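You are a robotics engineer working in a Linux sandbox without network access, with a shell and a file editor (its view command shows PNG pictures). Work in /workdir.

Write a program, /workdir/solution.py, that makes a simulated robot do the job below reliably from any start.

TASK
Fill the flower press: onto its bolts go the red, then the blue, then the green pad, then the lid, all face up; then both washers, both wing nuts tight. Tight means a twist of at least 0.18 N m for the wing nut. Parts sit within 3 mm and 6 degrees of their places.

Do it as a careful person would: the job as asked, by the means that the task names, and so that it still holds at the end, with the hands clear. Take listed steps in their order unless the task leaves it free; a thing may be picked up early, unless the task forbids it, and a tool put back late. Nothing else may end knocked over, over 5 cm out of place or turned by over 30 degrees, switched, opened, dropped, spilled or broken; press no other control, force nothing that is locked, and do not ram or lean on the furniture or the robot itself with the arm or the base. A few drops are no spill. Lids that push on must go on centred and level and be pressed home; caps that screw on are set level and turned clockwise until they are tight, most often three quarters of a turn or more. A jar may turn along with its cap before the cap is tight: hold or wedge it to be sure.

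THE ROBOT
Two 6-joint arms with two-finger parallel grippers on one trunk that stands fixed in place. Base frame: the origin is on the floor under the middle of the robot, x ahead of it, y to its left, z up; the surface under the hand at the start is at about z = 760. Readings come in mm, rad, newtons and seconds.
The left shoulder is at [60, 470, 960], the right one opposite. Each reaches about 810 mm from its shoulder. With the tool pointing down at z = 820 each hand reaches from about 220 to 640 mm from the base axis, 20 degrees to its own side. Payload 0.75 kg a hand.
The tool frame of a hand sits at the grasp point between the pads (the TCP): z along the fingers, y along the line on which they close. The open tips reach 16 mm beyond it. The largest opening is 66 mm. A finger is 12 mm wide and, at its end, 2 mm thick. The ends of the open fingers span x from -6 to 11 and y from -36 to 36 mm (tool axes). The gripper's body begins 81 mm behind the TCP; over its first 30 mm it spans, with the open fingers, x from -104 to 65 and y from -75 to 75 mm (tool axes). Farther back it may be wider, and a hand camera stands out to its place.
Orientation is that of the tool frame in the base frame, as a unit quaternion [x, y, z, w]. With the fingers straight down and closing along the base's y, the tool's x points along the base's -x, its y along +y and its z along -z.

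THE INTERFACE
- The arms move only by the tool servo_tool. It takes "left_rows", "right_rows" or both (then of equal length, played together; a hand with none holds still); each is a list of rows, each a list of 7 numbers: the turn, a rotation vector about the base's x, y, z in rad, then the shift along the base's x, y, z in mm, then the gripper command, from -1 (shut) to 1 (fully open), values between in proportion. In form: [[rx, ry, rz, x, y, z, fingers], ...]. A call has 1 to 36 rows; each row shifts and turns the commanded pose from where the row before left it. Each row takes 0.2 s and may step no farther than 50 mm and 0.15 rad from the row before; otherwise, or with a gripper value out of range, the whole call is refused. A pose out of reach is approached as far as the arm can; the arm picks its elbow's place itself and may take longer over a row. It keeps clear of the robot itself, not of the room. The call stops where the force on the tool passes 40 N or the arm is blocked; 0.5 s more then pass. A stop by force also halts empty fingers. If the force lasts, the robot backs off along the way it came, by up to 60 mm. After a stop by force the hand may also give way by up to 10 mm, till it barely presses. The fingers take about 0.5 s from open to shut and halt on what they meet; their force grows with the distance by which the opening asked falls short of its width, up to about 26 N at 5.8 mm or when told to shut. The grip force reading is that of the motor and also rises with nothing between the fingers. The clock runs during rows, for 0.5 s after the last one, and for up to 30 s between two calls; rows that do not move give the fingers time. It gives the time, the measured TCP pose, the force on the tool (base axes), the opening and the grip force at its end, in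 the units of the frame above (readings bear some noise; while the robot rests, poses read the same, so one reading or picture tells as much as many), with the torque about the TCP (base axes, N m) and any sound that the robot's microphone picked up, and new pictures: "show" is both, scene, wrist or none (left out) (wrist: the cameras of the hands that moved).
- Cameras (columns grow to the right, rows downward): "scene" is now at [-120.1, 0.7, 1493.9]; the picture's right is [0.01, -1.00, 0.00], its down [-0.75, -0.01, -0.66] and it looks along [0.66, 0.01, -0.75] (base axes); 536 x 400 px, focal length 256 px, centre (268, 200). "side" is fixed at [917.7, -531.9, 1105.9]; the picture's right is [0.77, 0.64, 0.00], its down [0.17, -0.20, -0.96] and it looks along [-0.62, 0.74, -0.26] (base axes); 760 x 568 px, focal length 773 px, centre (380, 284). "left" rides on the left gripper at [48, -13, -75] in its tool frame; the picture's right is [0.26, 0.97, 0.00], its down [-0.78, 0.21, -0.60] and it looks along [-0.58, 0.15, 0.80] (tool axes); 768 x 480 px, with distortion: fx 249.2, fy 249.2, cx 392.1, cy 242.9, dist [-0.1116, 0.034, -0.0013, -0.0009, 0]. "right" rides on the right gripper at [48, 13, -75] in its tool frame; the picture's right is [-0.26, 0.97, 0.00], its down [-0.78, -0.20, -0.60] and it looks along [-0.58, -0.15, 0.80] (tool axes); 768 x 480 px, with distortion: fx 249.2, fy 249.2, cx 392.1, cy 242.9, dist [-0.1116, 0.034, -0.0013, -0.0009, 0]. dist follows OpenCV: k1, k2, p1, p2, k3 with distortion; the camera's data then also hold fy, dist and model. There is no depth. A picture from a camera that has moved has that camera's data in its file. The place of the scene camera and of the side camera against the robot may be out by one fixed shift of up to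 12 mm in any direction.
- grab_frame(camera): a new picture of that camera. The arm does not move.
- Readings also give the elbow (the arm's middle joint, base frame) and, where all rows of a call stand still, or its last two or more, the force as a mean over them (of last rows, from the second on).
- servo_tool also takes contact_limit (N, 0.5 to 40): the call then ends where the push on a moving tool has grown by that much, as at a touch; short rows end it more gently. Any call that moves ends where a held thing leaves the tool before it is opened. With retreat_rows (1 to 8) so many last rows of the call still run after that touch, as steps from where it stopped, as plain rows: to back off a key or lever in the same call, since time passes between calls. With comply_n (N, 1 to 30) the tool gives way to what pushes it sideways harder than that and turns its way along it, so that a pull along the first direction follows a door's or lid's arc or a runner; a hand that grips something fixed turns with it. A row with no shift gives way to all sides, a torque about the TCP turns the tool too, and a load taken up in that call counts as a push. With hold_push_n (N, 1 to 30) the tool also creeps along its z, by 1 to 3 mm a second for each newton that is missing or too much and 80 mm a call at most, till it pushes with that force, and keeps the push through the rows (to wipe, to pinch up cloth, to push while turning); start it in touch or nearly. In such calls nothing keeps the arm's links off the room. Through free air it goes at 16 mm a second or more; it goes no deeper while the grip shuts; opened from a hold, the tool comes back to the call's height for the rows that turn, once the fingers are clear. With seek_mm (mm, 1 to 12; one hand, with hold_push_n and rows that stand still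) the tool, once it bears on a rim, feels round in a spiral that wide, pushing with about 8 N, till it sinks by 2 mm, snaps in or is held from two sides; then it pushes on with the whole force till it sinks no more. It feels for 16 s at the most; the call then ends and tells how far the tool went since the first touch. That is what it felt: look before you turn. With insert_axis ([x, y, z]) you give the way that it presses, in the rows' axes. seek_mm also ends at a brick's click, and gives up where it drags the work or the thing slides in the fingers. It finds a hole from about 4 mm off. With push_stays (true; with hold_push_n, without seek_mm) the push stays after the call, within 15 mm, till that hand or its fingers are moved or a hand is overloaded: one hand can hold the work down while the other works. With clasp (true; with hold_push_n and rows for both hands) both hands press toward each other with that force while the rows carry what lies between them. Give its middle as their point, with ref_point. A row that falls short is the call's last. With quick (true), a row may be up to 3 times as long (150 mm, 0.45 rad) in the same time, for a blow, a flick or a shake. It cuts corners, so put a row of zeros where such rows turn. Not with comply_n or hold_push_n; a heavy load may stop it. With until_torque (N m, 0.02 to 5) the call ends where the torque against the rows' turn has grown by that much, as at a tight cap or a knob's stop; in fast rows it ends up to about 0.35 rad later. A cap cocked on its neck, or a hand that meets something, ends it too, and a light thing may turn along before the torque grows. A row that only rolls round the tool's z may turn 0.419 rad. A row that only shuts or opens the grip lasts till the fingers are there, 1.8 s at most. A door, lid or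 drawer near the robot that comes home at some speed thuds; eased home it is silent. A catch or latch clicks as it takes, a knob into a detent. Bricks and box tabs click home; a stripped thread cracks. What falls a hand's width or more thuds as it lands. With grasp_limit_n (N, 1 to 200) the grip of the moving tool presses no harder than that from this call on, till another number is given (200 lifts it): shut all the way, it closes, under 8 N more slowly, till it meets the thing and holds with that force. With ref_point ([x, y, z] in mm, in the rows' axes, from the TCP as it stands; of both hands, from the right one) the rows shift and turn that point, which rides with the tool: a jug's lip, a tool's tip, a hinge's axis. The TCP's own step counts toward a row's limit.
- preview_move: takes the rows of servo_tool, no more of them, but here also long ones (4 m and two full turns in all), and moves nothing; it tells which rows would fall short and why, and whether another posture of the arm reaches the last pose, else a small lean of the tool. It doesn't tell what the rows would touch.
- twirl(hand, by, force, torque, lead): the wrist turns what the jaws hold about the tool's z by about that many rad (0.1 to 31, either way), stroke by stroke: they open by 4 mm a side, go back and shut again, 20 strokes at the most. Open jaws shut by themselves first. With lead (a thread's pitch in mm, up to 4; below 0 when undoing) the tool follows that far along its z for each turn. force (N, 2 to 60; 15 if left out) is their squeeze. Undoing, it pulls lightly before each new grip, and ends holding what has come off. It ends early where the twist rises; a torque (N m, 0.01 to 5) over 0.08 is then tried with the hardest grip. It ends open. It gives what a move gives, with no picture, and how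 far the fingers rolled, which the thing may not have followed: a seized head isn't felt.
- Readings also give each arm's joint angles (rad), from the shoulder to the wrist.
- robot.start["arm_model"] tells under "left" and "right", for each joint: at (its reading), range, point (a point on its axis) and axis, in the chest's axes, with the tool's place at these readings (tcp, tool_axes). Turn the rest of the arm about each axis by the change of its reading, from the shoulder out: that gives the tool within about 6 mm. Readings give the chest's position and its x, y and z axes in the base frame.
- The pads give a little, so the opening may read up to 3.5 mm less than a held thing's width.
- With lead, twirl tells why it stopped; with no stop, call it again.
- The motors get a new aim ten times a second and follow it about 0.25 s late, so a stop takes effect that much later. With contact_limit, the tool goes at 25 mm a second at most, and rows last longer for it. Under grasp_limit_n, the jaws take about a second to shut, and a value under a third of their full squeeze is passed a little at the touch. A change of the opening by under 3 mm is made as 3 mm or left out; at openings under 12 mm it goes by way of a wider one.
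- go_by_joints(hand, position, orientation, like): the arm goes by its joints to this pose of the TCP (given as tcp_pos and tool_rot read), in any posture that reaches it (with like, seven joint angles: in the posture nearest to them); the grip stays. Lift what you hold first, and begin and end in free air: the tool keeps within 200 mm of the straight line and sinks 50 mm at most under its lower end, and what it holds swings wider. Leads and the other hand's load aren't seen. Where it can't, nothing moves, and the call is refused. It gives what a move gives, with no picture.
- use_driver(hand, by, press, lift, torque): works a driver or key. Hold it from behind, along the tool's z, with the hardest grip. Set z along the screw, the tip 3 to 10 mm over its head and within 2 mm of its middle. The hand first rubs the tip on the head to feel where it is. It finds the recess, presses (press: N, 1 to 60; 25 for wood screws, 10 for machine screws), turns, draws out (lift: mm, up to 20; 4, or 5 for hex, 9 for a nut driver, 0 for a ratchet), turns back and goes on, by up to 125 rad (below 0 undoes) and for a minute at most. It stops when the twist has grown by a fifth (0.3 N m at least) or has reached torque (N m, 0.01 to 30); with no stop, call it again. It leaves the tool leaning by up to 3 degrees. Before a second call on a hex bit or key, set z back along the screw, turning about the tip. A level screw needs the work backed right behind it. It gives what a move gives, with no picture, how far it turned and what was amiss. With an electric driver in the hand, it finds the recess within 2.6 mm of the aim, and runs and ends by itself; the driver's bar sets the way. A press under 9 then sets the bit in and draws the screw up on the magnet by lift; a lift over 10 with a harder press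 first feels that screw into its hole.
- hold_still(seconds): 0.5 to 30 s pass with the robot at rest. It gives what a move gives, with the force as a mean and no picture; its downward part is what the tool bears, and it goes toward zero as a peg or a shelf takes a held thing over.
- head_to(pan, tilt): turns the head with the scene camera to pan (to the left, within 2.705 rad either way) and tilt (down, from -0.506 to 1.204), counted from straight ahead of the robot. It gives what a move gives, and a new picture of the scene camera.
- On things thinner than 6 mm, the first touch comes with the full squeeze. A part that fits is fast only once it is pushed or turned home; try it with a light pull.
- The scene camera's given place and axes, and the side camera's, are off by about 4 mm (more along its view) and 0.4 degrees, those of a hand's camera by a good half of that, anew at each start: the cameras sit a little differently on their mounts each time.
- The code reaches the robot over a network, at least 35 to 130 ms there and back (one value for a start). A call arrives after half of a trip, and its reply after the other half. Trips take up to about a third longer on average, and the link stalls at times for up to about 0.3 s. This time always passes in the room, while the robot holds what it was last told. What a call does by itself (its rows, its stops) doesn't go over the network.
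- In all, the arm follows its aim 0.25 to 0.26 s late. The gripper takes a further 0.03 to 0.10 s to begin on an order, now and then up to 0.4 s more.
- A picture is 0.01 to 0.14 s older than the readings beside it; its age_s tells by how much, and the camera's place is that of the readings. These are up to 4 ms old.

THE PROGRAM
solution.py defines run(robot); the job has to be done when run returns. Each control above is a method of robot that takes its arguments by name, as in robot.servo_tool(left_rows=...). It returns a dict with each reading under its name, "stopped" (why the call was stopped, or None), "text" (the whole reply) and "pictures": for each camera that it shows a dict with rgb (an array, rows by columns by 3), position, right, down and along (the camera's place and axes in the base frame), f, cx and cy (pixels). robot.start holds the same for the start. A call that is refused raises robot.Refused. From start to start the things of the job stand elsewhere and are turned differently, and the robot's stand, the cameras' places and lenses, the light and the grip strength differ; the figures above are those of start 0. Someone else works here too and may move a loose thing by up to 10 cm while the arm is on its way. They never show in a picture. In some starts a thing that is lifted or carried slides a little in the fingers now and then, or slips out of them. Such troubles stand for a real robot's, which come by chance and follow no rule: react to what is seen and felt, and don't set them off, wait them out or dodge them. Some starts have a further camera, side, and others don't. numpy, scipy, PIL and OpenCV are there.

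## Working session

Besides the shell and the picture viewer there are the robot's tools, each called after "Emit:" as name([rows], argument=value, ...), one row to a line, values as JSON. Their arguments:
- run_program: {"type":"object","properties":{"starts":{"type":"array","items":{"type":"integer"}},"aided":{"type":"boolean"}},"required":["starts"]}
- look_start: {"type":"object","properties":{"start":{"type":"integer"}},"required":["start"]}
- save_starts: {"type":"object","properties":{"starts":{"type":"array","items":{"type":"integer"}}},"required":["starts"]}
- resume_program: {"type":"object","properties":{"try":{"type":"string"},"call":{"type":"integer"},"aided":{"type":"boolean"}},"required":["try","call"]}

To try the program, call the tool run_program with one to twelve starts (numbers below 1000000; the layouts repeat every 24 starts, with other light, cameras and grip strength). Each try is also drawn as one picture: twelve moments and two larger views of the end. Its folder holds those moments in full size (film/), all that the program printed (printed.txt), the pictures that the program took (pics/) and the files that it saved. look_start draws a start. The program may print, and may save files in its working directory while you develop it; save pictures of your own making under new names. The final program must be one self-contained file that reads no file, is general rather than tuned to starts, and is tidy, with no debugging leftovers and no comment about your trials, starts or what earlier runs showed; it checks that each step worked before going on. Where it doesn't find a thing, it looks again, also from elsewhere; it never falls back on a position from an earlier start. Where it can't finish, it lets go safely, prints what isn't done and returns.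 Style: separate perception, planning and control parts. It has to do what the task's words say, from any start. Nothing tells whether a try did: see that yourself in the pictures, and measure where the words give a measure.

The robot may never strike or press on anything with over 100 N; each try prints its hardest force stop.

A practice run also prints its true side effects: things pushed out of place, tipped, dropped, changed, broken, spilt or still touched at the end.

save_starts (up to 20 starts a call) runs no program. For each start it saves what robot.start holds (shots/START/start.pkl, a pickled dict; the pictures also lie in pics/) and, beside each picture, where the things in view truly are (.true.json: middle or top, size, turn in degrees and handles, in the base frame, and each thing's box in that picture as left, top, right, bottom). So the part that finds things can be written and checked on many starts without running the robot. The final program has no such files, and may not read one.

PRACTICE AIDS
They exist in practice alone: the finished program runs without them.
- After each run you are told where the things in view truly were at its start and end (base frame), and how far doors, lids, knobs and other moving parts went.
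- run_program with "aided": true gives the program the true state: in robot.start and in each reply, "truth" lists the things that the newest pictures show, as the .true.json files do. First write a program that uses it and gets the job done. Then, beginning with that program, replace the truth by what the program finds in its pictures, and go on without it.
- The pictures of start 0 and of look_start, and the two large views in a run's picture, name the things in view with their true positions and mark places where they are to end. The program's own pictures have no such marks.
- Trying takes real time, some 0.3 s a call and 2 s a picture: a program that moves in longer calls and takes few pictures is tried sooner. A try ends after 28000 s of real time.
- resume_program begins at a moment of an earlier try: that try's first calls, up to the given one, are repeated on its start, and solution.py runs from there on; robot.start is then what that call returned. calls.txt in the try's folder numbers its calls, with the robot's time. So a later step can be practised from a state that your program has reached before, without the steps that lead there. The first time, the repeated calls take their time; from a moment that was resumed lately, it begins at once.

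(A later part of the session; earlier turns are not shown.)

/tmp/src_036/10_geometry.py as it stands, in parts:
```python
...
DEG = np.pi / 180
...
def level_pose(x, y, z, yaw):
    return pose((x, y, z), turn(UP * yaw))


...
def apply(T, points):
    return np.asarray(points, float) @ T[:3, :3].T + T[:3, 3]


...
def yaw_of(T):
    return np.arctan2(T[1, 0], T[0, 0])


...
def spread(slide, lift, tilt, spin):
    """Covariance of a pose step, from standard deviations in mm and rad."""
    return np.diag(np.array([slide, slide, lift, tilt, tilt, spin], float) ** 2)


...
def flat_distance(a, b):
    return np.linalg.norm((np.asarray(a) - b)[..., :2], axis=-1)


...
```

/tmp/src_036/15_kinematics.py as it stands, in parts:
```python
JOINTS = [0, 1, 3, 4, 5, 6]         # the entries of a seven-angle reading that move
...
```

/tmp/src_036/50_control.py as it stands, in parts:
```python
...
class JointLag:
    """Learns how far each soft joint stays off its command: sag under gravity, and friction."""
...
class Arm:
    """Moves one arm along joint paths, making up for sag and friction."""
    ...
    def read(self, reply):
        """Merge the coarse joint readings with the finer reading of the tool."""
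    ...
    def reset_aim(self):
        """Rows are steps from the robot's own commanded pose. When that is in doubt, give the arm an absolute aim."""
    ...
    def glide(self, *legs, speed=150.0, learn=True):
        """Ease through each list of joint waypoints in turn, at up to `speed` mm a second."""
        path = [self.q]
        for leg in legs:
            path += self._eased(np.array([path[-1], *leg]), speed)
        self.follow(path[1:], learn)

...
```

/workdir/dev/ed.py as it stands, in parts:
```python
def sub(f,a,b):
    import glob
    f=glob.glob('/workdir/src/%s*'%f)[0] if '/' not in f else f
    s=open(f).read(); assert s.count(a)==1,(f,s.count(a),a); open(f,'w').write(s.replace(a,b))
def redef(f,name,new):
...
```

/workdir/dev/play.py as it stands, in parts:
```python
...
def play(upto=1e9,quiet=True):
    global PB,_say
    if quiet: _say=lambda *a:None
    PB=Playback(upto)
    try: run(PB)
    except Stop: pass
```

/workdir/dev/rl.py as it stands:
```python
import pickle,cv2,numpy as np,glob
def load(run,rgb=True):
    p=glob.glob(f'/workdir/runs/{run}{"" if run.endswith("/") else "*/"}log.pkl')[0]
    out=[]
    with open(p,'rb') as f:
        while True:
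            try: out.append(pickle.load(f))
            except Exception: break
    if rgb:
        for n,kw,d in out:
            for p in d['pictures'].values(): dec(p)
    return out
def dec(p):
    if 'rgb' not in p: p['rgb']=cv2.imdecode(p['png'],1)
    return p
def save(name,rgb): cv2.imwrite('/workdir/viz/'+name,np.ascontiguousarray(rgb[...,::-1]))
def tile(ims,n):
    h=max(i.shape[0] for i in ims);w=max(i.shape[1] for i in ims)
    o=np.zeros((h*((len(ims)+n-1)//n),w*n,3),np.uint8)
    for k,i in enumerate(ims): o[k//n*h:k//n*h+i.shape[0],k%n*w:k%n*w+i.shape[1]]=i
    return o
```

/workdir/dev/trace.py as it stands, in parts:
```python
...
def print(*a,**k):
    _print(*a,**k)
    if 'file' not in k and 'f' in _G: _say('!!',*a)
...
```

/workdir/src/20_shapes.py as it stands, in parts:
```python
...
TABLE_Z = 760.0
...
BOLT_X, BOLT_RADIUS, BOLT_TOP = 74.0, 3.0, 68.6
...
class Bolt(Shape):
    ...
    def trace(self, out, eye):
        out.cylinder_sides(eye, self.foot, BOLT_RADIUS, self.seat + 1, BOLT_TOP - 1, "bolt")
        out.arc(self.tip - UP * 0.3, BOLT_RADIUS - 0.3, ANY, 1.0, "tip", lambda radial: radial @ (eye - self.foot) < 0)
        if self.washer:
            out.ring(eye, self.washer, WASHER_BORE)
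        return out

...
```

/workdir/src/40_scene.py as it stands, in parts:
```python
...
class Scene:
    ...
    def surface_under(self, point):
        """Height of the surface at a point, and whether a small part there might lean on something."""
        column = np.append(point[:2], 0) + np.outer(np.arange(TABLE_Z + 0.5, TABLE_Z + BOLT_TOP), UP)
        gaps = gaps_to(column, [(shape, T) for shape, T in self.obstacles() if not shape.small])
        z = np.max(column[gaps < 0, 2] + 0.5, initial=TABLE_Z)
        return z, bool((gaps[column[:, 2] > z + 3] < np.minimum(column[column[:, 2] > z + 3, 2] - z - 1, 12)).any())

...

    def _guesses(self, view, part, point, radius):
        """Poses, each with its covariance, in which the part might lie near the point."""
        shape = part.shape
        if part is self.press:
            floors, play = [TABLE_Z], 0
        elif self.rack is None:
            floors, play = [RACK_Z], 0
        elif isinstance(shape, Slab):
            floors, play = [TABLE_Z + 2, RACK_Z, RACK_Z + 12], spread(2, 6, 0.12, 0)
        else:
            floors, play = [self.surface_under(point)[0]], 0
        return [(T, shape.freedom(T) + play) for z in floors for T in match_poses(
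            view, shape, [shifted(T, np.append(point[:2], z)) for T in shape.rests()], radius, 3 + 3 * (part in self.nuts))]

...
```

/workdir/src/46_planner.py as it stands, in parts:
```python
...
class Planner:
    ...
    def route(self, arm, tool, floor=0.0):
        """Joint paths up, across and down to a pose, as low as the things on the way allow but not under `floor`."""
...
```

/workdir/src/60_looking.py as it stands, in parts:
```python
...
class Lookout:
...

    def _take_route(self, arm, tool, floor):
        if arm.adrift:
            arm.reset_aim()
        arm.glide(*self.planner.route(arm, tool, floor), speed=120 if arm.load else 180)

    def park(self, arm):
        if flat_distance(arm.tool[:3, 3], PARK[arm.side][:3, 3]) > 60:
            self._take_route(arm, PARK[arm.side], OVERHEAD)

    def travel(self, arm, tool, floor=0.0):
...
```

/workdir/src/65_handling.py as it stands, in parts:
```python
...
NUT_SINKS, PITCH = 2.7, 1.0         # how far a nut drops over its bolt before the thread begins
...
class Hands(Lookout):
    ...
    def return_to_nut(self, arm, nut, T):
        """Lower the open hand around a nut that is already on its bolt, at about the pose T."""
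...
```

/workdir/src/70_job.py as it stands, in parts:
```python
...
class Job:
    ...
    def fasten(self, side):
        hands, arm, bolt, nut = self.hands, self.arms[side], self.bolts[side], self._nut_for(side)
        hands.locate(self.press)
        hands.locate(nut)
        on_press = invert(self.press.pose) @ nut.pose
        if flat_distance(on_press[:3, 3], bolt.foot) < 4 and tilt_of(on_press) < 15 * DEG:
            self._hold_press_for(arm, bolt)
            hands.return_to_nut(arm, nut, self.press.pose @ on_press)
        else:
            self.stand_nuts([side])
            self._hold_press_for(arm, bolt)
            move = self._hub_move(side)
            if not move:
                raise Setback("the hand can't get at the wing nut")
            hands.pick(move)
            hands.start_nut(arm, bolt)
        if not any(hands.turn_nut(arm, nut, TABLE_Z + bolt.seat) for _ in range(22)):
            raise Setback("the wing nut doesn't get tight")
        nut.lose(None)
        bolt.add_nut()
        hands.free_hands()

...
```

```bash
cd /workdir && for s in 110 105 112 117; do echo "#### $s"; grep "== again" -A42 runs/037_start$s/trace.txt | grep -v "press Press\|_lower_around" | cut -c1-170; done; echo "#### 115"; grep "== again" -A8 runs/037_start115/trace.txt | cut -c1-170
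```

```text
#### 110
 986  2005 == again cpu 189
 986  2005 inspect wing nut [475.14 -58.27 828.37]
 997  2027  _accept -> wing nut True 0.42 (476.2 -60.6 828.9 y68.7 t0.0)
 997  2027 pick left press (459.4 15.4 760.0 y103.2 t0.0) press c2.4 lean -20/-20 goal (445.3 2.6 759.8 y90.3 t0.2)
1009  2054  shut_on -> True 49.5
1012  2060 hold_press -> (447.9 4.5 760.0 y90.9 t0.0)
1016  2068 _follow -> wing nut Nut 0.44 n55 d[-0.89  0.29 -1.36 -0.9   0.64  0.31]
1020  2074 _follow -> wing nut Nut 0.46 n69 d[-0.05 -0.13 -2.67 -1.43  1.33  0.12]
1025  2082 shut_on -> False 2.3
1025  2082 !! Setback in 'again': the fingers missed the nut's hub
1032  2095 inspect wing nut [447.29 -72.77 835.51]
1043  2117  _accept -> wing nut True 0.54 (449.4 -71.1 820.0 y57.2 t0.1)
1043  2117 pick left press (448.1 3.9 760.0 y90.8 t0.0) press c2.1 lean -30/-30 goal (445.3 2.6 759.8 y90.3 t0.2)
1055  2142  shut_on -> True 49.5
1056  2144 hold_press -> (449.5 2.3 760.0 y90.4 t0.0)
1060  2152 _follow -> wing nut Nut 0.56 n60 d[ 0.72 -0.09  0.17  0.84 -0.2  -0.29]
1064  2157 _follow -> wing nut Nut 0.57 n70 d[ 0.08 -0.2   0.95 -0.07  0.47 -0.3 ]
1069  2165 shut_on -> True 11.7
1071  2168 _turn -> True wrist -41 tq 0.39 twist 0.35 open 11.7 z 821.1 hub 820.4
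1080  2182 == slide the press back to its place cpu 199
1080  2182 pick left press (450.1 2.2 760.0 y90.2 t0.0) press_grips c1.3 lean 20/20 goal (469.3 112.6 759.8 y103.7 t0.2)
1093  2209  shut_on -> True 49.5
1095  2214 hold_press -> (467.7 110.9 760.0 y103.9 t0.0)
1100  2222 inspect press [467.67 110.89 813.  ]
1110  2239  _accept -> press True 0.79 (467.4 111.5 759.9 y103.8 t0.4)
1111  2245 !! The press is filled and both wing nuts are tight.
1111  2245 end cpu 200
#### 105
1178  2424 == again cpu 298
1178  2424 inspect wing nut [454.11   7.02 828.49]
1189  2447  _accept -> wing nut True 0.56 (450.7 4.3 820.0 y56.5 t0.1)
1189  2447 pick left press (453.6 78.6 760.0 y87.4 t0.0) press c1.9 lean -30/-30 goal (427.9 18.8 759.8 y88.3 t0.3)
1202  2474  shut_on -> True 49.5
1206  2482 hold_press -> (432.2 19.9 760.0 y88.3 t0.0)
1210  2490 _follow -> wing nut Nut 0.64 n53 d[-0.42  0.01 -0.01  0.52 -0.12  0.63]
1214  2495 _follow -> wing nut Nut 0.51 n66 d[ 0.33 -0.17 -0.32  0.08 -0.31 -0.19]
1215  2498 shut_on -> True 11.9
1218  2501 _turn -> True wrist -62 tq 0.48 twist 0.35 open 11.9 z 820.0 hub 819.9
1227  2516 == slide the press back to its place cpu 302
1227  2516 pick right press (432.0 20.0 760.0 y88.5 t0.0) press_grips c1.1 lean 38/38 goal (451.9 88.8 759.8 y88.3 t0.3)
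1239  2539  shut_on -> True 49.5
1241  2546 hold_press -> (453.9 88.8 760.0 y88.8 t0.0)
1247  2558 !! The press is filled and both wing nuts are tight.
1247  2558 end cpu 304
#### 112
 986  1968 == again cpu 148
 986  1968 inspect wing nut [450.1  -34.98 828.33]
 997  1991  _accept -> wing nut True 0.41 (450.3 -34.9 820.1 y36.0 t0.2)
 997  1991 pick left press (444.5 39.6 760.0 y94.0 t0.0) press c1.8 lean -30/-30 goal (442.0 7.9 759.9 y89.1 t0.1)
1012  2022  shut_on -> True 49.6
1015  2028 hold_press -> (445.8 6.4 760.0 y89.2 t0.0)
1019  2036 _follow -> wing nut Nut None
1019  2036 !! Setback in 'again': the wing nut is no longer on its bolt
1024  2044 inspect wing nut [445.27 -68.32 828.12]
1035  2066  _accept -> wing nut True 0.52 (443.2 -70.2 828.9 y58.2 t0.0)
1035  2066 pick left press (445.7 6.7 760.0 y88.9 t0.1) press c1.7 lean -20/-20 goal (442.0 7.9 759.9 y91.5 t0.1)
1048  2092  shut_on -> True 49.6
1050  2096 hold_press -> (445.0 8.5 760.0 y91.7 t0.0)
1054  2104 _follow -> wing nut Nut 0.46 n63 d[-0.92 -0.46 -1.07  0.54 -0.97  0.39]
1058  2109 _follow -> wing nut Nut 0.39 n69 d[-0.02 -0.21 -2.53 -0.06  0.55 -0.15]
1059  2111 shut_on -> False 2.2
1059  2111 !! Setback in 'again': the fingers missed the nut's hub
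1066  2123 inspect wing nut [445.49 -68.94 835.57]
1077  2146  _accept -> wing nut False 0.58 (447.6 -68.4 826.7 y61.3 t0.1)
1086  2161  _close_views -> LOW 3
1086  2161  _accept -> wing nut True 0.49 (447.8 -68.3 827.9 y61.1 t0.1)
1086  2161 pick left press (446.0 8.6 760.0 y91.5 t0.1) press c2.3 lean 45/45 goal (442.0 7.9 759.9 y89.1 t0.1)
1100  2189  shut_on -> True 49.6
1101  2191 hold_press -> (447.5 6.8 760.0 y91.6 t0.0)
1105  2199 _follow -> wing nut Nut 0.52 n63 d[-2.98 -0.35 -1.67 -0.78  1.59 -0.27]
1109  2205 _follow -> wing nut Nut 0.47 n73 d[ 0.5   0.77 -2.44 -0.02  0.13  0.07]
1110  2207 shut_on -> True 11.8
1111  2211 !! Setback in 'again': stopped in row 18 (right hand): the arm was blocked; the commanded pose is now the measured one
1111  2211 let_go (434.8 -61.3 829.2 y-55.9 t1.7)
1118  2223 inspect press [447.53   6.83 813.  ]
1119  2224  reset_aim -> right False
#### 117
1092  2159 == again cpu 135
1092  2159 inspect wing nut [435.26  -5.7  828.24]
1103  2182  _accept -> wing nut True 0.51 (434.0 -8.7 828.8 y36.2 t0.2)
1103  2182 pick left press (449.4 66.1 760.0 y78.7 t0.0) press c1.5 lean -30/-30 goal (446.1 15.8 759.9 y79.8 t0.1)
1115  2208  shut_on -> True 49.6
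1118  2215 hold_press -> (448.8 16.8 760.0 y79.7 t0.0)
1122  2223 _follow -> wing nut Nut None
1122  2223 !! Setback in 'again': the wing nut is no longer on its bolt
1127  2231 inspect wing nut [434.64 -58.18 836.84]
1138  2254  _accept -> wing nut True 0.50 (435.7 -58.5 827.6 y38.0 t0.2)
1138  2254 pick left press (448.5 16.6 760.0 y79.8 t0.0) press c1.6 lean -20/-20 goal (446.1 15.8 759.9 y79.8 t0.1)
1151  2279  shut_on -> True 49.6
1152  2281 hold_press -> (449.3 15.7 760.0 y79.6 t0.0)
1156  2289 _follow -> wing nut Nut 0.48 n58 d[-1.1  -0.67 -1.25 -1.28 -0.89 -0.47]
1160  2295 _follow -> wing nut Nut 0.48 n68 d[ 0.2   0.78 -2.96  1.18  0.75  0.2 ]
1163  2300 shut_on -> False 2.2
1163  2300 !! Setback in 'again': the fingers missed the nut's hub
1170  2312 inspect wing nut [435.27 -59.4  834.05]
1181  2335  _accept -> wing nut False 0.57 (436.9 -59.5 825.4 y37.4 t0.2)
1190  2350  _close_views -> LOW 3
1190  2350  _accept -> wing nut True 0.40 (437.8 -60.5 828.9 y37.3 t0.1)
1190  2350 pick left press (449.6 15.3 760.0 y79.6 t0.0) press c1.7 lean 45/45 goal (446.1 15.8 759.9 y79.8 t0.1)
1203  2380  shut_on -> True 49.6
1205  2383 hold_press -> (448.0 14.4 760.0 y80.0 t0.0)
1209  2391 _follow -> wing nut Nut 0.48 n57 d[-2.22  1.25 -1.25  0.83 -0.71  0.07]
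1213  2396 _follow -> wing nut Nut 0.44 n71 d[-0.17 -0.07 -2.17 -1.54  2.21  0.37]
1214  2399 shut_on -> True 11.8
1215  2402 !! Setback in 'again': stopped in row 16 (right hand): the arm was blocked; the commanded pose is now the measured one
1215  2402 let_go (419.9 -51.1 828.9 y-63.0 t1.0)
1222  2415 inspect press [447.97  14.42 813.  ]
1223  2416  reset_aim -> right False
#### 115
1074  2095 == again cpu 117
1074  2095 inspect wing nut [468.09 -37.41 828.09]
1085  2118  _accept -> wing nut False 0.59 (467.0 -37.2 820.1 y47.8 t1.0)
1094  2133  _close_views -> LOW 3
1094  2133  _accept -> wing nut False 0.40 (466.0 -39.4 828.8 y47.8 t0.1)
1094  2133 _accept -> wing nut False 0.29 (245.5 -82.1 766.5 y26.0 t89.6)
1094  2133 _accept -> wing nut False 0.00 None
1094  2133 _accept -> wing nut False 0.00 None
1094  2133 _accept -> wing nut False 0.27 (474.4 -70.8 767.4 y-169.5 t95.1)
```

```bash
cd /workdir && cat src/50_control.py
```

```text
# ======================================================================================
# Control 1: the arms
# ======================================================================================

MAX_ROWS = 36
WRIST_STIFFNESS = 10.0      # N m per rad


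class Load:
    """What a hand carries. `hold` is the part's pose in the tool's frame, and `expected` the one in which it was gripped
    or to which it has slid. `origin` is the pose that it was taken from, or None if it can't be put back there."""

    def __init__(self, part, hold, grip, origin):
        self.part, self.hold, self.expected, self.grip, self.origin = part, hold, hold, grip, origin


class JointLag:
    """Learns how far each soft joint stays off its command: sag under gravity, and friction."""

    def __init__(self):
        # Per joint: constant part, part per gravity lever, half width of the friction band.
        self.terms = np.array([[0, 0, 3], [-7, 6.7, 6], [5, 0, 5], [0, 6, 3], [1, 5, 3.5], [0, 0, 3]]) * 1e-3
        spread = np.array([[2, 0, 1], [6, 2, 1.5], [6, 2, 2], [2, 3, 1], [2, 3, 1], [2, 0, 1]]) * 1e-3
        self.cov = np.array([np.diag(s ** 2) for s in spread])

    @staticmethod
    def _features(lever, direction):
        loaded = 1 + np.array([0, 0.5, 0, 0, 0, 0]) * np.abs(lever)
        return np.stack([np.ones(6), lever, -direction * loaded], 1)

    def predict(self, lever, direction):
        return (self._features(lever, direction) * self.terms).sum(1)

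    def learn(self, lever, direction, lag, travel):
        self.cov[:, 0, 0] += (0.0004 + min(0.01 * travel, 0.003)) ** 2
        for j, f in enumerate(self._features(lever, direction)):
            if direction[j]:
                gain = self.cov[j] @ f / (f @ self.cov[j] @ f + 0.002 ** 2)
                self.terms[j] += gain * np.clip(lag[j] - f @ self.terms[j], -0.015, 0.015)
                self.cov[j] -= np.outer(gain, f @ self.cov[j])
        self.terms[:, 2] = np.maximum(self.terms[:, 2], 0.001)


class Arm:
    """Moves one arm along joint paths, making up for sag and friction."""

    JUMP = np.array([1.0, 2.2, 2.2, 1.5, 1.5, 1.5]) * 1e-3      # scatter of a joint once it is moved at all

    def __init__(self, robot, side, on_reply):
        self.robot, self.side, self.on_reply = robot, side, on_reply
        self.kin = Kinematics(robot.start, side)
        self.lag = JointLag()
        self.fingers = FULL_OPENING
        self.read(robot.start)
        self.aim, self.adrift = self.q.copy(), True
        self.load, self.holds_press = None, False

    def read(self, reply):
        """Merge the coarse joint readings with the finer reading of the tool."""
        q = np.array(reply[self.side + "_joint angles"])[JOINTS]
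        read = pose(reply[self.side + "_tcp_pos"], Rotation.from_quat(reply[self.side + "_tool_rot"]).as_matrix())
        weight = 1 / np.array([0.17, 0.17, 0.17, 0.0008, 0.0008, 0.0008])
        J = self.kin.jacobian(q, self.kin.tool(q)[:3, 3]) * weight[:, None]
        error = step_between(self.kin.read_tool(q), read) * weight
        self.q = q + np.linalg.solve(J.T @ J + np.eye(6) / 0.0006 ** 2, J.T @ error)
        self.opening = reply[self.side + "_opening"]
        self.force = np.array(reply[self.side + "_force"])
        self.torque = np.array(reply[self.side + "_wrist_torque"])

    @property
    def tool(self):
        return self.kin.tool(self.q)

    @property
    def wrist(self):
        """The last joint's angle, anticlockwise for a hand that points down."""
        return self.kin.sense * self.q[5]

    @property
    def twist(self):
        """The clockwise torque of the last joint in N m, from how far it trails its command."""
        return WRIST_STIFFNESS * self.kin.sense * (self.q[5] - self.aim[5])

    def _lever(self, q):
        return -self.kin.jacobian(q, apply(self.kin.tool(q), (0, 0, -110)))[2] / 100

    def command_for(self, q, direction=np.zeros(6)):
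        return q - self.lag.predict(self._lever(q), direction)

    def reset_aim(self):
        """Rows are steps from the robot's own commanded pose. When that is in doubt, give the arm an absolute aim."""
        aim = self.command_for(self.q)
        T = self.kin.read_tool(aim)
        with contextlib.suppress(self.robot.Refused):
            self.on_reply(self.robot.go_by_joints(
                hand=self.side, position=T[:3, 3].tolist(), like=np.insert(aim, 2, 0).tolist(),
                orientation=Rotation.from_matrix(T[:3, :3]).as_quat().tolist()))
            self.aim, self.adrift = aim, False

    def send(self, aims, fingers=None):
        """Command one row per aim, or several for a long step."""
        rows, last = [], self.kin.read_tool(self.aim)
        for aim, opening in zip(aims, np.broadcast_to(self.fingers if fingers is None else fingers, len(aims))):
            T = self.kin.read_tool(aim)
            step, last, self.fingers = step_between(last, T), T, opening
            pieces = int(max(np.linalg.norm(step[:3]) / 48, np.linalg.norm(step[3:]) / 0.148)) + 1
            rows += [np.roll(step / pieces, 3).tolist() + [float(np.clip(2 * opening / FULL_OPENING - 1, -1, 1))]] * pieces
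        for first in range(0, len(rows), MAX_ROWS):
            reply = self.robot.servo_tool(**{self.side + "_rows": rows[first:first + MAX_ROWS]})
            self.on_reply(reply)
            if reply["stopped"]:
                self.aim, self.adrift = self.command_for(self.q), True
                raise Setback(reply["stopped"])
        self.aim = aims[-1]

    def follow(self, path, learn=True, rest=True):
        """Go through one joint vector per row, then centre the command in the friction band."""
        direction, mark, aims = np.zeros(6), self.q.copy(), []
        for q in path:
            moved = np.abs(q - mark) > 0.0004
            direction, mark = np.where(moved, np.sign(q - mark), direction), np.where(moved, q, mark)
            aims.append(self.command_for(q, direction))
        travel = np.abs(path[-1] - self.q).max()
        self.send(aims + ([aims[-1], aims[-1], self.command_for(path[-1])] if rest else []))
        self.adrift |= np.abs(self.q - path[-1]).max() > 0.035 and learn
        if learn and not self.adrift:
            self.lag.learn(self._lever(self.q), direction, self.q - aims[-1], travel)

    def _eased(self, qs, speed):
        tools = [self.kin.tool(q) for q in qs]
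        steps = np.array([step_between(a, b) for a, b in zip(tools, tools[1:])])
        lengths = np.maximum.reduce([np.linalg.norm(steps[:, :3], axis=1), 260 * np.linalg.norm(steps[:, 3:], axis=1),
                                     np.abs(np.diff(qs, axis=0) * [500, 400, 300, 230, 230, 230]).max(1)])
        along = np.concatenate([[0], np.cumsum(lengths + 1e-6)])
        share = [1.0]
        while max(share) * along[-1] > 0.2 * speed:
            n = len(share) + 1
            share = np.minimum(np.minimum(np.arange(1, n + 1), np.arange(n, 0, -1)), 4) ** 1.5
            share = share / share.sum()
        return list(np.stack([np.interp(np.cumsum(share) * along[-1], along, qs[:, j]) for j in range(6)], 1))

    def glide(self, *legs, speed=150.0, learn=True):
        """Ease through each list of joint waypoints in turn, at up to `speed` mm a second."""
        path = [self.q]
        for leg in legs:
            path += self._eased(np.array([path[-1], *leg]), speed)
        self.follow(path[1:], learn)

    def correction(self, target, point, tolerance):
        """Joints that bring `point` of the tool nearest to its target, leaving alone those that gain too little."""
        at = self.tool @ pose(point)
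        error = step_between(at, target @ pose(point)) / tolerance
        J = self.kin.jacobian(self.q, at[:3, 3]) / np.asarray(tolerance)[:, None]
        scatter = (J ** 2).sum(0) * self.JUMP ** 2
        best, least = np.zeros(6), error @ error
        for used in itertools.product((0.0, 1.0), repeat=6):
            A = J * used
            change = np.linalg.solve(A.T @ A + np.eye(6) / 0.3 ** 2, A.T @ error)
            cost = np.sum((A @ change - error) ** 2) + scatter @ used
            if cost < least:
                best, least = change, cost
        return self.q + best

    def miss(self, target, point):
        return step_between(self.tool @ pose(point), target @ pose(point))

    def settle(self, target, point, slide, lift, spin=0.015, tries=6):
        """Correct until `point` of the tool is that near to where the target pose puts it. Returns how far off it stays."""
        tolerance = np.array([slide, slide, lift, 0.015, 0.015, spin])
        for _ in range(tries):
            q = self.correction(target, point, tolerance)
            if (np.abs(self.miss(target, point)) < tolerance).all() or np.array_equal(q, self.q):
                break
            self.glide([q], speed=40)
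        return np.linalg.norm(self.miss(target, point)[:3])

    def shoulder_arc(self, point):
        """How a point of the tool shifts, and the joints that do it, as the shoulder alone raises it by 1 mm."""
        shift = self.kin.jacobian(self.q, apply(self.tool, point))[:3, 1]
        return shift / shift[2], np.eye(6)[1] / shift[2]

    def bear_down(self, distance):
        """Aim lower with the shoulder alone, so that the other joints stay put in their friction."""
        self.glide([self.q - self.shoulder_arc(FINGERTIP)[1] * distance], speed=12, learn=False)

    def open_to(self, opening):
        if abs(opening - self.fingers) > 1:
            self.send([self.aim] * 4, np.linspace(self.opening, opening, 4)[[0, 1, 3, 3]])

    def shut_on(self, widths):
        """Shut gently, then hard. Returns whether the opening has come to rest in the range `widths`."""
        self.send([self.aim] * 6, np.append(np.linspace(self.opening, widths[0], 5)[1:], [0, 0]))
        return self.holds(widths)

    def holds(self, widths):
        return widths[0] < self.opening < widths[1]
```

```bash
cd /workdir && export OMP_NUM_THREADS=1 OPENBLAS_NUM_THREADS=1 && cat dev/play.py | head -50; cat > /tmp/q.py <<'E'
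exec(open('/workdir/dev/core.py').read())
np.set_printoptions(precision=3)
L=load('037_start107/',False)
for i in range(455,513):
    n,k,d=L[i]
    if 'left_joint angles' in d and n!='hold_still':
        r=np.array(k.get('left_rows',[[0]*7])); print(i,n[:5],len(r),(r.sum(0)[3:6]).round(1),np.array(d['left_joint angles'])[JOINTS],np.array(d['left_tcp_pos']),d['left_force'],d['stopped'])
E
python3 /tmp/q.py
```

```text
"exec this with RUN set: loads the run's own solution; play(upto) replays it"
import sys,time; sys.path.insert(0,'/workdir/dev')
from rl import *
import os; os.chdir('/tmp')
exec(compile(open(f'/workdir/runs/{RUN}/solution.py').read(),f'/workdir/runs/{RUN}/solution.py','exec'))
_s=open('/workdir/dev/core.py').read(); exec(_s[_s.index('def draw'):_s.index('def calibrated')]); exec(_s[_s.index('TN='):_s.index('def toest')])
class Stop(BaseException): pass
class Playback:
    class Refused(Exception): pass
    def __init__(s,upto):
        s.L=load(RUN+'/',False); s.start=s.L[0][2]; s.n=1; s.upto=upto; s.truth=None
        for p in s.start['pictures'].values(): dec(p)
    def __getattr__(s,name):
        def g(**kw):
            if s.n>min(s.upto,len(s.L)-1): raise Stop
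            n,k,d=s.L[s.n]; assert n==name,(s.n,n,name); s.n+=1
            if 'refused' in d: raise s.Refused(d['refused'])
            if d.get('truth'): s.truth=d['truth']
            return {**d,'pictures':{c:dec(dict(p)) for c,p in d['pictures'].items()}}
        return g
_ji=Job.__init__
def _j(s,r):
    global job; job=s; _ji(s,r)
Job.__init__=_j
def play(upto=1e9,quiet=True):
    global PB,_say
    if quiet: _say=lambda *a:None
    PB=Playback(upto)
    try: run(PB)
    except Stop: pass
455 servo 9 [ 28.4 -45.2   1.6] [ 0.639  0.548  1.494 -0.321  0.901  1.162] [505.2 200.9 860.5] [1.5, -1.1, -1.0] None
458 servo 9 [-20.1  -4.2  -7.3] [ 0.672  0.522  1.564 -0.339  0.869  1.22 ] [485.6 196.2 853.8] [0.1, 0.4, -2.2] None
459 servo 5 [ 0.6 -0.8 -2.5] [ 0.672  0.522  1.56  -0.342  0.874  1.229] [486.4 196.6 855.2] [-2.8, 2.6, -0.8] None
460 servo 5 [-0.1  0.2 -0. ] [ 0.672  0.522  1.567 -0.347  0.862  1.23 ] [486.3 196.6 853.6] [0.4, 0.4, -1.1] None
461 servo 5 [ 0.1 -0.1  0. ] [ 0.672  0.522  1.566 -0.344  0.866  1.227] [486.6 196.1 854.4] [0.4, -0.4, -0.7] None
462 servo 5 [-0.1  0.1 -0.1] [ 0.672  0.52   1.569 -0.349  0.859  1.234] [486.4 196.5 853.4] [0.0, -0.2, -0.3] None
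463 servo 4 [ 0.8 -0.9  0.8] [ 0.674  0.522  1.534 -0.332  0.911  1.234] [487.3 195.3 861.4] [-3.0, 3.0, 0.4] None
464 servo 5 [ 0.2 -0.3  1.6] [ 0.674  0.553  1.501 -0.321  0.958  1.236] [485.8 196.6 853.7] [-2.0, 1.3, -1.2] None
465 servo 11 [-1.4  0.6  0.1] [ 0.674  0.525  1.557 -0.344  0.88   1.225] [485.8 196.3 854.1] [-1.4, -0.3, -1.2] None
466 servo 4 [ 1.2 -0.4 -0.6] [ 0.674  0.525  1.525 -0.326  0.925  1.229] [486.8 194.9 861.9] [-3.2, 2.8, 0.1] None
467 servo 9 [-0.9  0.5  0.5] [ 0.675  0.524  1.56  -0.346  0.876  1.229] [485.6 195.9 854. ] [0.5, -0.3, 0.3] None
468 servo 4 [ 0.8 -0.5 -0.6] [ 0.675  0.525  1.525 -0.335  0.925  1.244] [487.5 195.4 862.5] [-4.1, 2.6, 0.8] None
469 servo 17 [  1.8   0.7 -14.7] [ 0.675  0.579  1.482 -0.347  0.956  1.255] [491.5 195.8 847.4] [-1.4, 0.9, 4.1] None
472 go_by 1 [0 0 0] [ 0.675  0.586  1.44  -0.347  0.981  1.262] [498.6 191.3 856.5] [-3.1, 2.3, -0.3] None
473 servo 36 [ 27.9 -15.9  11.8] [ 0.489  1.033  0.546  0.211  1.742 -1.972] [527.9 173.9 867.5] [-6.5, 3.3, -1.4] None
474 servo 15 [  4.4  -3.5 -65.5] [ 0.469  1.168  0.553  0.267  1.644 -2.386] [529.2 172.8 790.6] [4.8, -2.7, -0.9] None
475 servo 9 [ 0.3 -0.2 -8.5] [ 0.469  1.166  0.552  0.264  1.63  -2.386] [532.2 171.7 790.6] [2.0, -1.3, 0.5] None
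476 servo 4 [ 0.3 -0.2  0. ] [ 0.469  1.189  0.518  0.264  1.653 -2.393] [531.6 172.4 787.2] [-2.4, 1.6, 0.0] None
477 servo 4 [ 0.7 -0.4 -0. ] [ 0.469  1.183  0.473  0.262  1.681 -2.395] [536.4 170.1 803.2] [-10.3, 4.7, 1.0] None
478 servo 7 [-0.5  0.3  0.1] [ 0.471  1.189  0.499  0.26   1.669 -2.402] [532.5 171.8 792.9] [-6.9, 3.0, 0.9] None
479 servo 4 [ 3.3 -0.7  7.7] [ 0.471  1.182  0.442  0.258  1.7   -2.395] [539.5 168.8 813.3] [-1.2, 0.8, 1.6] None
480 servo 4 [0. 0. 0.] [ 0.471  1.182  0.449  0.258  1.698 -2.398] [538.8 169.1 811.4] [-2.3, 0.4, 2.6] None
481 servo 14 [-3.7  3.3 65. ] [ 0.469  1.075  0.504  0.257  1.747 -2.388] [532.5 173.9 857.9] [-4.5, 2.7, -0.7] None
482 servo 4 [0. 0. 0.] [ 0.469  1.077  0.504  0.258  1.749 -2.388] [532.2 173.9 857.2] [4.1, -2.2, 0.6] None
483 servo 13 [-8.2  5.9 50.4] [ 0.468  1.016  0.463  0.26   1.857 -2.365] [524.9 179.7 905.3] [4.9, -2.4, 1.0] None
484 go_by 1 [0 0 0] [ 0.468  1.028  0.41   0.258  1.888 -2.358] [526.5 179.9 913.4] [-6.0, 3.5, -0.8] None
485 servo 18 [ 26.  -10.8 -30.3] [ 0.539  0.885  0.796  0.03   1.428 -1.237] [549.8 169.9 871.7] [-0.3, -0.4, -0.9] None
486 servo 4 [0. 0. 0.] [ 0.539  0.885  0.796  0.03   1.428 -1.237] [549.9 169.8 872. ] [0.4, -0.8, -0.9] None
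489 go_by 1 [0 0 0] [ 0.539  0.89   0.745  0.028  1.459 -1.23 ] [554.3 167.8 883.4] [-5.5, 4.1, 0.6] None
490 servo 18 [-16.5  13.5   0.3] [ 0.534  0.791  0.972  0.031  1.339 -0.024] [536.8 180.9 871.3] [3.7, -2.8, 0.8] None
493 go_by 1 [0 0 0] [ 0.534  0.796  0.93   0.031  1.365 -0.021] [541.5 178.7 881.8] [-5.1, 2.5, -0.3] None
494 servo 18 [-21.1  -7.8   1.3] [0.565 0.752 1.042 0.033 1.312 1.232] [519.7 171.  872.9] [2.8, -2.7, 0.2] None
497 go_by 1 [0 0 0] [0.565 0.754 1.    0.031 1.337 1.241] [524.3 168.2 883.7] [-5.1, 3.5, -0.2] None
498 servo 14 [ 33.4 -30.1 -38.3] [ 0.611  0.888  0.934 -0.077  1.145  0.682] [556.3 139.3 832.8] [3.1, -2.5, -0.3] None
499 servo 4 [0. 0. 0.] [ 0.611  0.888  0.934 -0.077  1.143  0.682] [556.3 139.3 832.7] [2.7, -1.1, 0.1] None
500 servo 4 [ 0. -0. -0.] [ 0.613  0.887  0.935 -0.079  1.143  0.684] [556.  139.5 832.3] [1.8, -1.1, -1.4] None
503 servo 5 [  1.6  -0.3 -35. ] [ 0.613  0.939  0.955 -0.086  1.077  0.696] [556.8 139.7 798.5] [-1.6, 1.5, 0.4] None
506 servo 4 [0. 0. 0.] [ 0.613  0.939  0.953 -0.086  1.075  0.696] [557.3 139.3 799. ] [0.4, -0.9, -0.3] None
507 servo 7 [-0.  -0.1 -7.4] [ 0.611  0.939  0.967 -0.082  1.052  0.695] [557.2 138.9 795. ] [0.7, -1.3, -0.4] None
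508 servo 5 [-0.1  0.1  0. ] [ 0.611  0.937  0.962 -0.086  1.054  0.695] [558.6 138.6 797.2] [0.5, -0.5, -0.4] None
509 servo 5 [-0.1 -0.   0. ] [ 0.611  0.937  0.967 -0.084  1.051  0.695] [558.1 138.9 795.4] [1.2, -0.6, 0.1] None
510 servo 5 [ 0.1  0.  -0. ] [ 0.611  0.937  0.965 -0.086  1.051  0.695] [558.5 138.7 796.4] [-0.4, -0.2, 0.6] None
511 servo 5 [-0. -0.  0.] [ 0.611  0.937  0.965 -0.084  1.054  0.695] [558.  138.8 796.5] [-0.4, 0.4, 0.6] None
512 servo 5 [0. 0. 0.] [ 0.611  0.937  0.97  -0.084  1.047  0.695] [558.  139.  795.2] [-1.8, 1.0, 0.3] None
```

```bash
cd /workdir && export OMP_NUM_THREADS=1 OPENBLAS_NUM_THREADS=1 && cat > /tmp/q.py <<'E'
RUN='037_start107'
exec(open('/workdir/dev/play.py').read())
np.set_printoptions(precision=1)
f0=Arm.follow
def f1(s,path,learn=True,rest=True):
    q0=s.q.copy(); f0(s,path,learn,rest)
    if s.side=='left' and PB.n>405: print(PB.n-1,int(learn),int(s.adrift),'trav',(path[-1]-q0)[1:5]*1e3,'err',(s.q-path[-1])[1:5]*1e3,'sh',s.lag.terms[1]*1e3,'el',s.lag.terms[2]*1e3,'wr',s.lag.terms[4]*1e3)
Arm.follow=f1
play(500)
E
python3 /tmp/q.py 2>&1 | tail -42
```

```text
422 1 0 trav [   4.8 -201.7   -1.4   23.6] err [ 6.3 -5.7 -3.7  2.7] sh [-4.1  5.4  6.2] el [7.4 3.4 5.4] wr [-4.5 -1.3  2.9]
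Setback in 'put the left washer on': injected drop
425 0 0 trav [-67.  -54.6   0.5 121.7] err [ 2.3 -8.8 -0.   7.9] sh [-4.1  5.4  6.2] el [7.4 3.4 5.4] wr [-4.5 -1.3  2.9]
426 1 0 trav [  65.  -110.4    6.6  217. ] err [ 3.5 -3.5  6.1  4. ] sh [-1.4  5.4  6.2] el [4.7 3.4 5.3] wr [-1.4 -1.4  2.9]
430 1 0 trav [ 35.8 -71.5  -7.1  32. ] err [-4.   3.8 -5.2 -2.9] sh [-4.5  5.4  6.2] el [7.6 3.4 5.3] wr [-3.7 -1.4  2.9]
433 1 0 trav [  95.8 -176.9    4.2   82.9] err [-11.2  17.9  -0.9 -13.4] sh [-13.2   5.4   6.2] el [19.3  3.5  5.3] wr [-14.2  -1.4   2.9]
436 1 0 trav [ 252.5 -310.5  237.7  322.5] err [ -5.8  27.8   5.9 -13.4] sh [-17.7   5.3   6.2] el [31.3  3.3  5.2] wr [-24.6  -0.7   2.8]
438 1 0 trav [  7.7 -25.   -5.4  11.9] err [-6.5 13.8  1.9 -4.8] sh [-20.7   5.3   6.2] el [38.2  3.2  5.4] wr [-26.9  -0.7   2.9]
441 1 0 trav [ 50.8  10.5  -3.9 -63.1] err [-3.7 17.5  1.5 -7.3] sh [-22.3   5.3   6.2] el [44.7  3.1  5.2] wr [-29.9  -0.5   2.8]
445 1 0 trav [ 15.  -11.1  -1.7 -10.1] err [-13.3   8.9   0.6  -4. ] sh [-26.7   5.3   6.2] el [47.8  3.   5.4] wr [-31.2  -0.5   2.8]
446 1 0 trav [ 8.8  0.   0.  -1.7] err [-0.5 -4.8  1.9  6.9] sh [-26.8   5.3   6.2] el [47.8  3.   5.4] wr [-29.3  -0.5   2.8]
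447 0 0 trav [ 23.8  -1.   -2.9 -22.3] err [ -4.2 -18.    2.8  10.5] sh [-26.8   5.3   6.2] el [47.8  3.   5.4] wr [-29.3  -0.5   2.8]
448 1 0 trav [  0.   26.1  -2.7 -15.6] err [ 1.2 -3.5  2.5  5. ] sh [-26.8   5.3   6.2] el [46.7  3.   5.5] wr [-27.9  -0.6   2.8]
451 1 1 trav [-769.9 1171.2 -605.1 -836.2] err [ 21.1 -40.4  -4.2  28.2] sh [-26.8   5.3   6.2] el [46.7  3.   5.5] wr [-27.9  -0.6   2.8]
452 1 1 trav [-21.1  40.4   4.2 -28.2] err [ 20.1 -39.8  -1.8  28.7] sh [-26.8   5.3   6.2] el [46.7  3.   5.5] wr [-27.9  -0.6   2.8]
455 1 1 trav [ 122.9 -204.4   27.3   79.7] err [ 23.2 -42.6  -4.4  35.7] sh [-26.8   5.3   6.2] el [46.7  3.   5.5] wr [-27.9  -0.6   2.8]
458 0 1 trav [-49.  110.5 -10.8 -55.1] err [ 23.4 -40.4  -6.8  27.5] sh [-26.8   5.3   6.2] el [46.7  3.   5.5] wr [-27.9  -0.6   2.8]
459 1 1 trav [-13.9  33.7   0.  -24. ] err [ 13.7 -37.6  -3.2  29.3] sh [-26.8   5.3   6.2] el [46.7  3.   5.5] wr [-27.9  -0.6   2.8]
460 1 1 trav [-17.5  45.7   0.  -39.9] err [ 17.4 -38.5  -4.8  27.6] sh [-26.8   5.3   6.2] el [46.7  3.   5.5] wr [-27.9  -0.6   2.8]
461 1 1 trav [-15.2  34.1   5.9 -21.8] err [ 14.7 -36.6  -3.   25.2] sh [-26.8   5.3   6.2] el [46.7  3.   5.5] wr [-27.9  -0.6   2.8]
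462 1 1 trav [-18.   43.6   0.  -34.4] err [ 17.6 -38.8  -4.6  27.9] sh [-26.8   5.3   6.2] el [46.7  3.   5.5] wr [-27.9  -0.6   2.8]
463 1 1 trav [ 0.   0.  18.6 21.7] err [  1.2 -35.7  -1.9  30.2] sh [-26.8   5.3   6.2] el [46.7  3.   5.5] wr [-27.9  -0.6   2.8]
464 1 1 trav [13.5  0.  13.  19.2] err [ 17.7 -32.6  -2.4  27.9] sh [-26.8   5.3   6.2] el [46.7  3.   5.5] wr [-27.9  -0.6   2.8]
465 1 1 trav [ -50.7   97.5  -17.  -110.8] err [ 22.6 -41.7  -5.4  32.5] sh [-26.8   5.3   6.2] el [46.7  3.   5.5] wr [-27.9  -0.6   2.8]
466 1 1 trav [ 0.   0.  14.9 19.6] err [ -0.1 -32.1   2.1  25.4] sh [-26.8   5.3   6.2] el [46.7  3.   5.5] wr [-27.9  -0.6   2.8]
467 1 1 trav [-21.3  72.5 -15.2 -76.4] err [ 20.4 -37.4  -4.5  27.6] sh [-26.8   5.3   6.2] el [46.7  3.   5.5] wr [-27.9  -0.6   2.8]
468 1 1 trav [ 0.   0.  12.5 20.2] err [  0.6 -35.2  -1.2  28.9] sh [-26.8   5.3   6.2] el [46.7  3.   5.5] wr [-27.9  -0.6   2.8]
469 0 1 trav [47.8  0.   0.   0. ] err [  6.8 -43.  -11.9  30.4] sh [-26.8   5.3   6.2] el [46.7  3.   5.5] wr [-27.9  -0.6   2.8]
Setback in 'put the left washer on': the washer has tipped in the fingers
474 1 1 trav [ 552.4 -834.4  614.2  634.8] err [ 29.4 -52.2   0.6  28.5] sh [-26.8   5.3   6.2] el [46.7  3.   5.5] wr [-27.9  -0.6   2.8]
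475 1 1 trav [-16.5  55.   -0.9 -43.8] err [ 15.3 -55.7  -2.1  29.8] sh [-26.8   5.3   6.2] el [46.7  3.   5.5] wr [-27.9  -0.6   2.8]
476 1 1 trav [ 0.  25.4  0.  -9.4] err [ 23.3 -59.1  -0.2  32.7] sh [-26.8   5.3   6.2] el [46.7  3.   5.5] wr [-27.9  -0.6   2.8]
477 1 1 trav [ 0.  13.4  0.  -4.1] err [ -6.  -58.4  -1.9  32.2] sh [-26.8   5.3   6.2] el [46.7  3.   5.5] wr [-27.9  -0.6   2.8]
478 1 1 trav [  0.   69.7   0.  -37. ] err [  5.6 -43.9  -2.2  24.9] sh [-26.8   5.3   6.2] el [46.7  3.   5.5] wr [-27.9  -0.6   2.8]
479 0 1 trav [2.7 0.  0.  0. ] err [-10.5 -57.5  -2.3  30.6] sh [-26.8   5.3   6.2] el [46.7  3.   5.5] wr [-27.9  -0.6   2.8]
481 0 1 trav [-134.6  117.5    0.4   16.8] err [ 28.3 -61.6  -1.9  32.9] sh [-26.8   5.3   6.2] el [46.7  3.   5.5] wr [-27.9  -0.6   2.8]
483 0 1 trav [-93.1  16.1   4.2  75.2] err [ 32.4 -56.9  -1.7  32.8] sh [-26.8   5.3   6.2] el [46.7  3.   5.5] wr [-27.9  -0.6   2.8]
485 1 1 trav [-172.   433.9 -225.2 -489.4] err [ 28.4 -48.2  -3.2  29.2] sh [-26.8   5.3   6.2] el [46.7  3.   5.5] wr [-27.9  -0.6   2.8]
490 1 1 trav [-127.5  273.8    5.7 -141.3] err [ 28.6 -46.9  -2.   21.3] sh [-26.8   5.3   6.2] el [46.7  3.   5.5] wr [-27.9  -0.6   2.8]
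494 1 1 trav [-71.7 161.6   3.8 -81.1] err [ 27.5 -49.7  -1.4  28. ] sh [-26.8   5.3   6.2] el [46.7  3.   5.5] wr [-27.9  -0.6   2.8]
498 1 1 trav [ 106.8  -15.6 -108.  -223. ] err [ 26.7 -51.3  -0.4  30.3] sh [-26.8   5.3   6.2] el [46.7  3.   5.5] wr [-27.9  -0.6   2.8]
500 1 1 trav [-26.8  50.8   0.3 -28.9] err [ 26.5 -49.4  -2.1  28.7] sh [-26.8   5.3   6.2] el [46.7  3.   5.5] wr [-27.9  -0.6   2.8]
```

```bash
cd /workdir && export OMP_NUM_THREADS=1 OPENBLAS_NUM_THREADS=1 && cat > /tmp/e.py <<'E'
exec(open('/workdir/dev/ed.py').read())
sub('50','''When that is in doubt, give the arm an absolute aim."""
''','''When that is in doubt, give the arm an absolute aim,
        and learn its lag anew."""
        self.lag = JointLag()
''')
sub('50','''        self.adrift |= np.abs(self.q - path[-1]).max() > 0.035 and learn
        if learn and not self.adrift:
''','''        if learn and np.abs(self.q - path[-1]).max() > 0.035:
            self.adrift = True
        elif learn:
''')
redef('60','Lookout._take_route','''
    def _take_route(self, arm, tool, floor):
        for _ in range(2):
            if arm.adrift:
                arm.reset_aim()
            arm.glide(*self.planner.route(arm, tool, floor), speed=120 if arm.load else 180)
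            if not arm.adrift:
                break
''')
sub('40','''        else:
            floors, play = [self.surface_under(point)[0]], 0
''','''        elif bolt := self._bolt_near(point):
            floors, play = TABLE_Z + np.linspace(bolt.seat, BOLT_TOP - 2, 3), spread(0, 1.5, 0.03, 0)
        else:
            floors, play = [self.surface_under(point)[0]], 0
''')
sub('40','''    def _guesses(self, view''','''    def _bolt_near(self, point):
        bolts = self.press.shape.bolts.values() if self.press.pose is not None else ()
        return next((bolt for bolt in bolts if flat_distance(apply(self.press.pose, bolt.foot), point) < 14), None)

    def _guesses(self, view''')
sub('70','''            hands.return_to_nut(arm, nut, self.press.pose @ on_press)
''','''            height = np.clip(on_press[2, 3], bolt.seat, BOLT_TOP - NUT_SINKS)
            hands.return_to_nut(arm, nut, self.press.pose @ level_pose(*bolt.foot[:2], height, yaw_of(on_press)))
''')
E
python3 /tmp/e.py; python3 --version; sed -n 218,252p src/20_shapes.py; cat > /tmp/q.py <<'E'
exec(open('/workdir/dev/core.py').read())
import re
for s in (110,105,112,117):
    L=load('037_start%d/'%s,False); print('##',s)
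    for l in open('runs/037_start%d/trace.txt'%s):
        if '_turn -> True' in l:
            e=int(l.split()[0]); h='left' if 'left_rows' in L[e][1] else 'right'; b=e
            while L[b][2][h+'_opening']<14: b-=1
            print(h,e,' '.join('%.0f:%.2f'%(L[i][2][h+'_joint angles'][6]/DEG,L[i][2][h+'_wrist_torque'][2]) for i in range(b+1,e+2)))
E
python3 /tmp/q.py
```

```text
Python 3.13.15
                out.line(a, b, 4.0, normal, BRIGHT_INSIDE, 1.0, "paper")
        return out.done()


class Bolt(Shape):
    """One bolt, in the frame of the press; it is bare from the height `seat` up."""

    size, least_support = 4 * BOLT_RADIUS, 0.4

    def __init__(self, x):
        self.foot, self.seat, self.washer = X_AXIS * x, BASE_HEIGHT, None
        self.tip = self.foot + UP * BOLT_TOP
        self.solids = [Cylinder(self.foot, BOLT_RADIUS, BOLT_TOP)]

    def add_washer(self):
        self.washer = Cylinder(self.foot + UP * self.seat, WASHER_RADIUS, WASHER_HEIGHT)
        self.solids.append(self.washer)
        self.seat += WASHER_HEIGHT

    def add_nut(self):
        self.solids.append(Cylinder(self.foot + UP * self.seat, *WING.max(0)))

    def trace(self, out, eye):
        out.cylinder_sides(eye, self.foot, BOLT_RADIUS, self.seat + 1, BOLT_TOP - 1, "bolt")
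        out.arc(self.tip - UP * 0.3, BOLT_RADIUS - 0.3, ANY, 1.0, "tip", lambda radial: radial @ (eye - self.foot) < 0)
        if self.washer:
            out.ring(eye, self.washer, WASHER_BORE)
        return out

    def outline(self, eye):
        out = self.trace(Outline(), eye).done()
        return out.select((out.part == "tip") | ~self.hides(eye, out.point))


class Press(Shape):
## 110
right 750 -46:0.08 -23:0.23 -0:0.30 23:0.40 23:0.07
left 977 142:0.00 119:0.09 96:0.04 72:0.16 49:0.13 26:0.25 3:0.28 -20:0.34 -43:0.35 -42:0.13
right 1071 -11:0.03 18:0.32 41:0.39 41:0.10
## 105
right 974 -44:0.06 -14:0.28 17:0.35 17:0.15
left 1169 142:0.00 120:0.04 96:0.12 73:0.15 50:0.19 27:0.25 3:0.26 -20:0.37 -20:0.10Traceback (most recent call last):
  File "/tmp/q.py", line 8, in <module>
    while L[b][2][h+'_opening']<14: b-=1
          ~~~~~~~^^^^^^^^^^^^^^
KeyError: 'right_opening'
```

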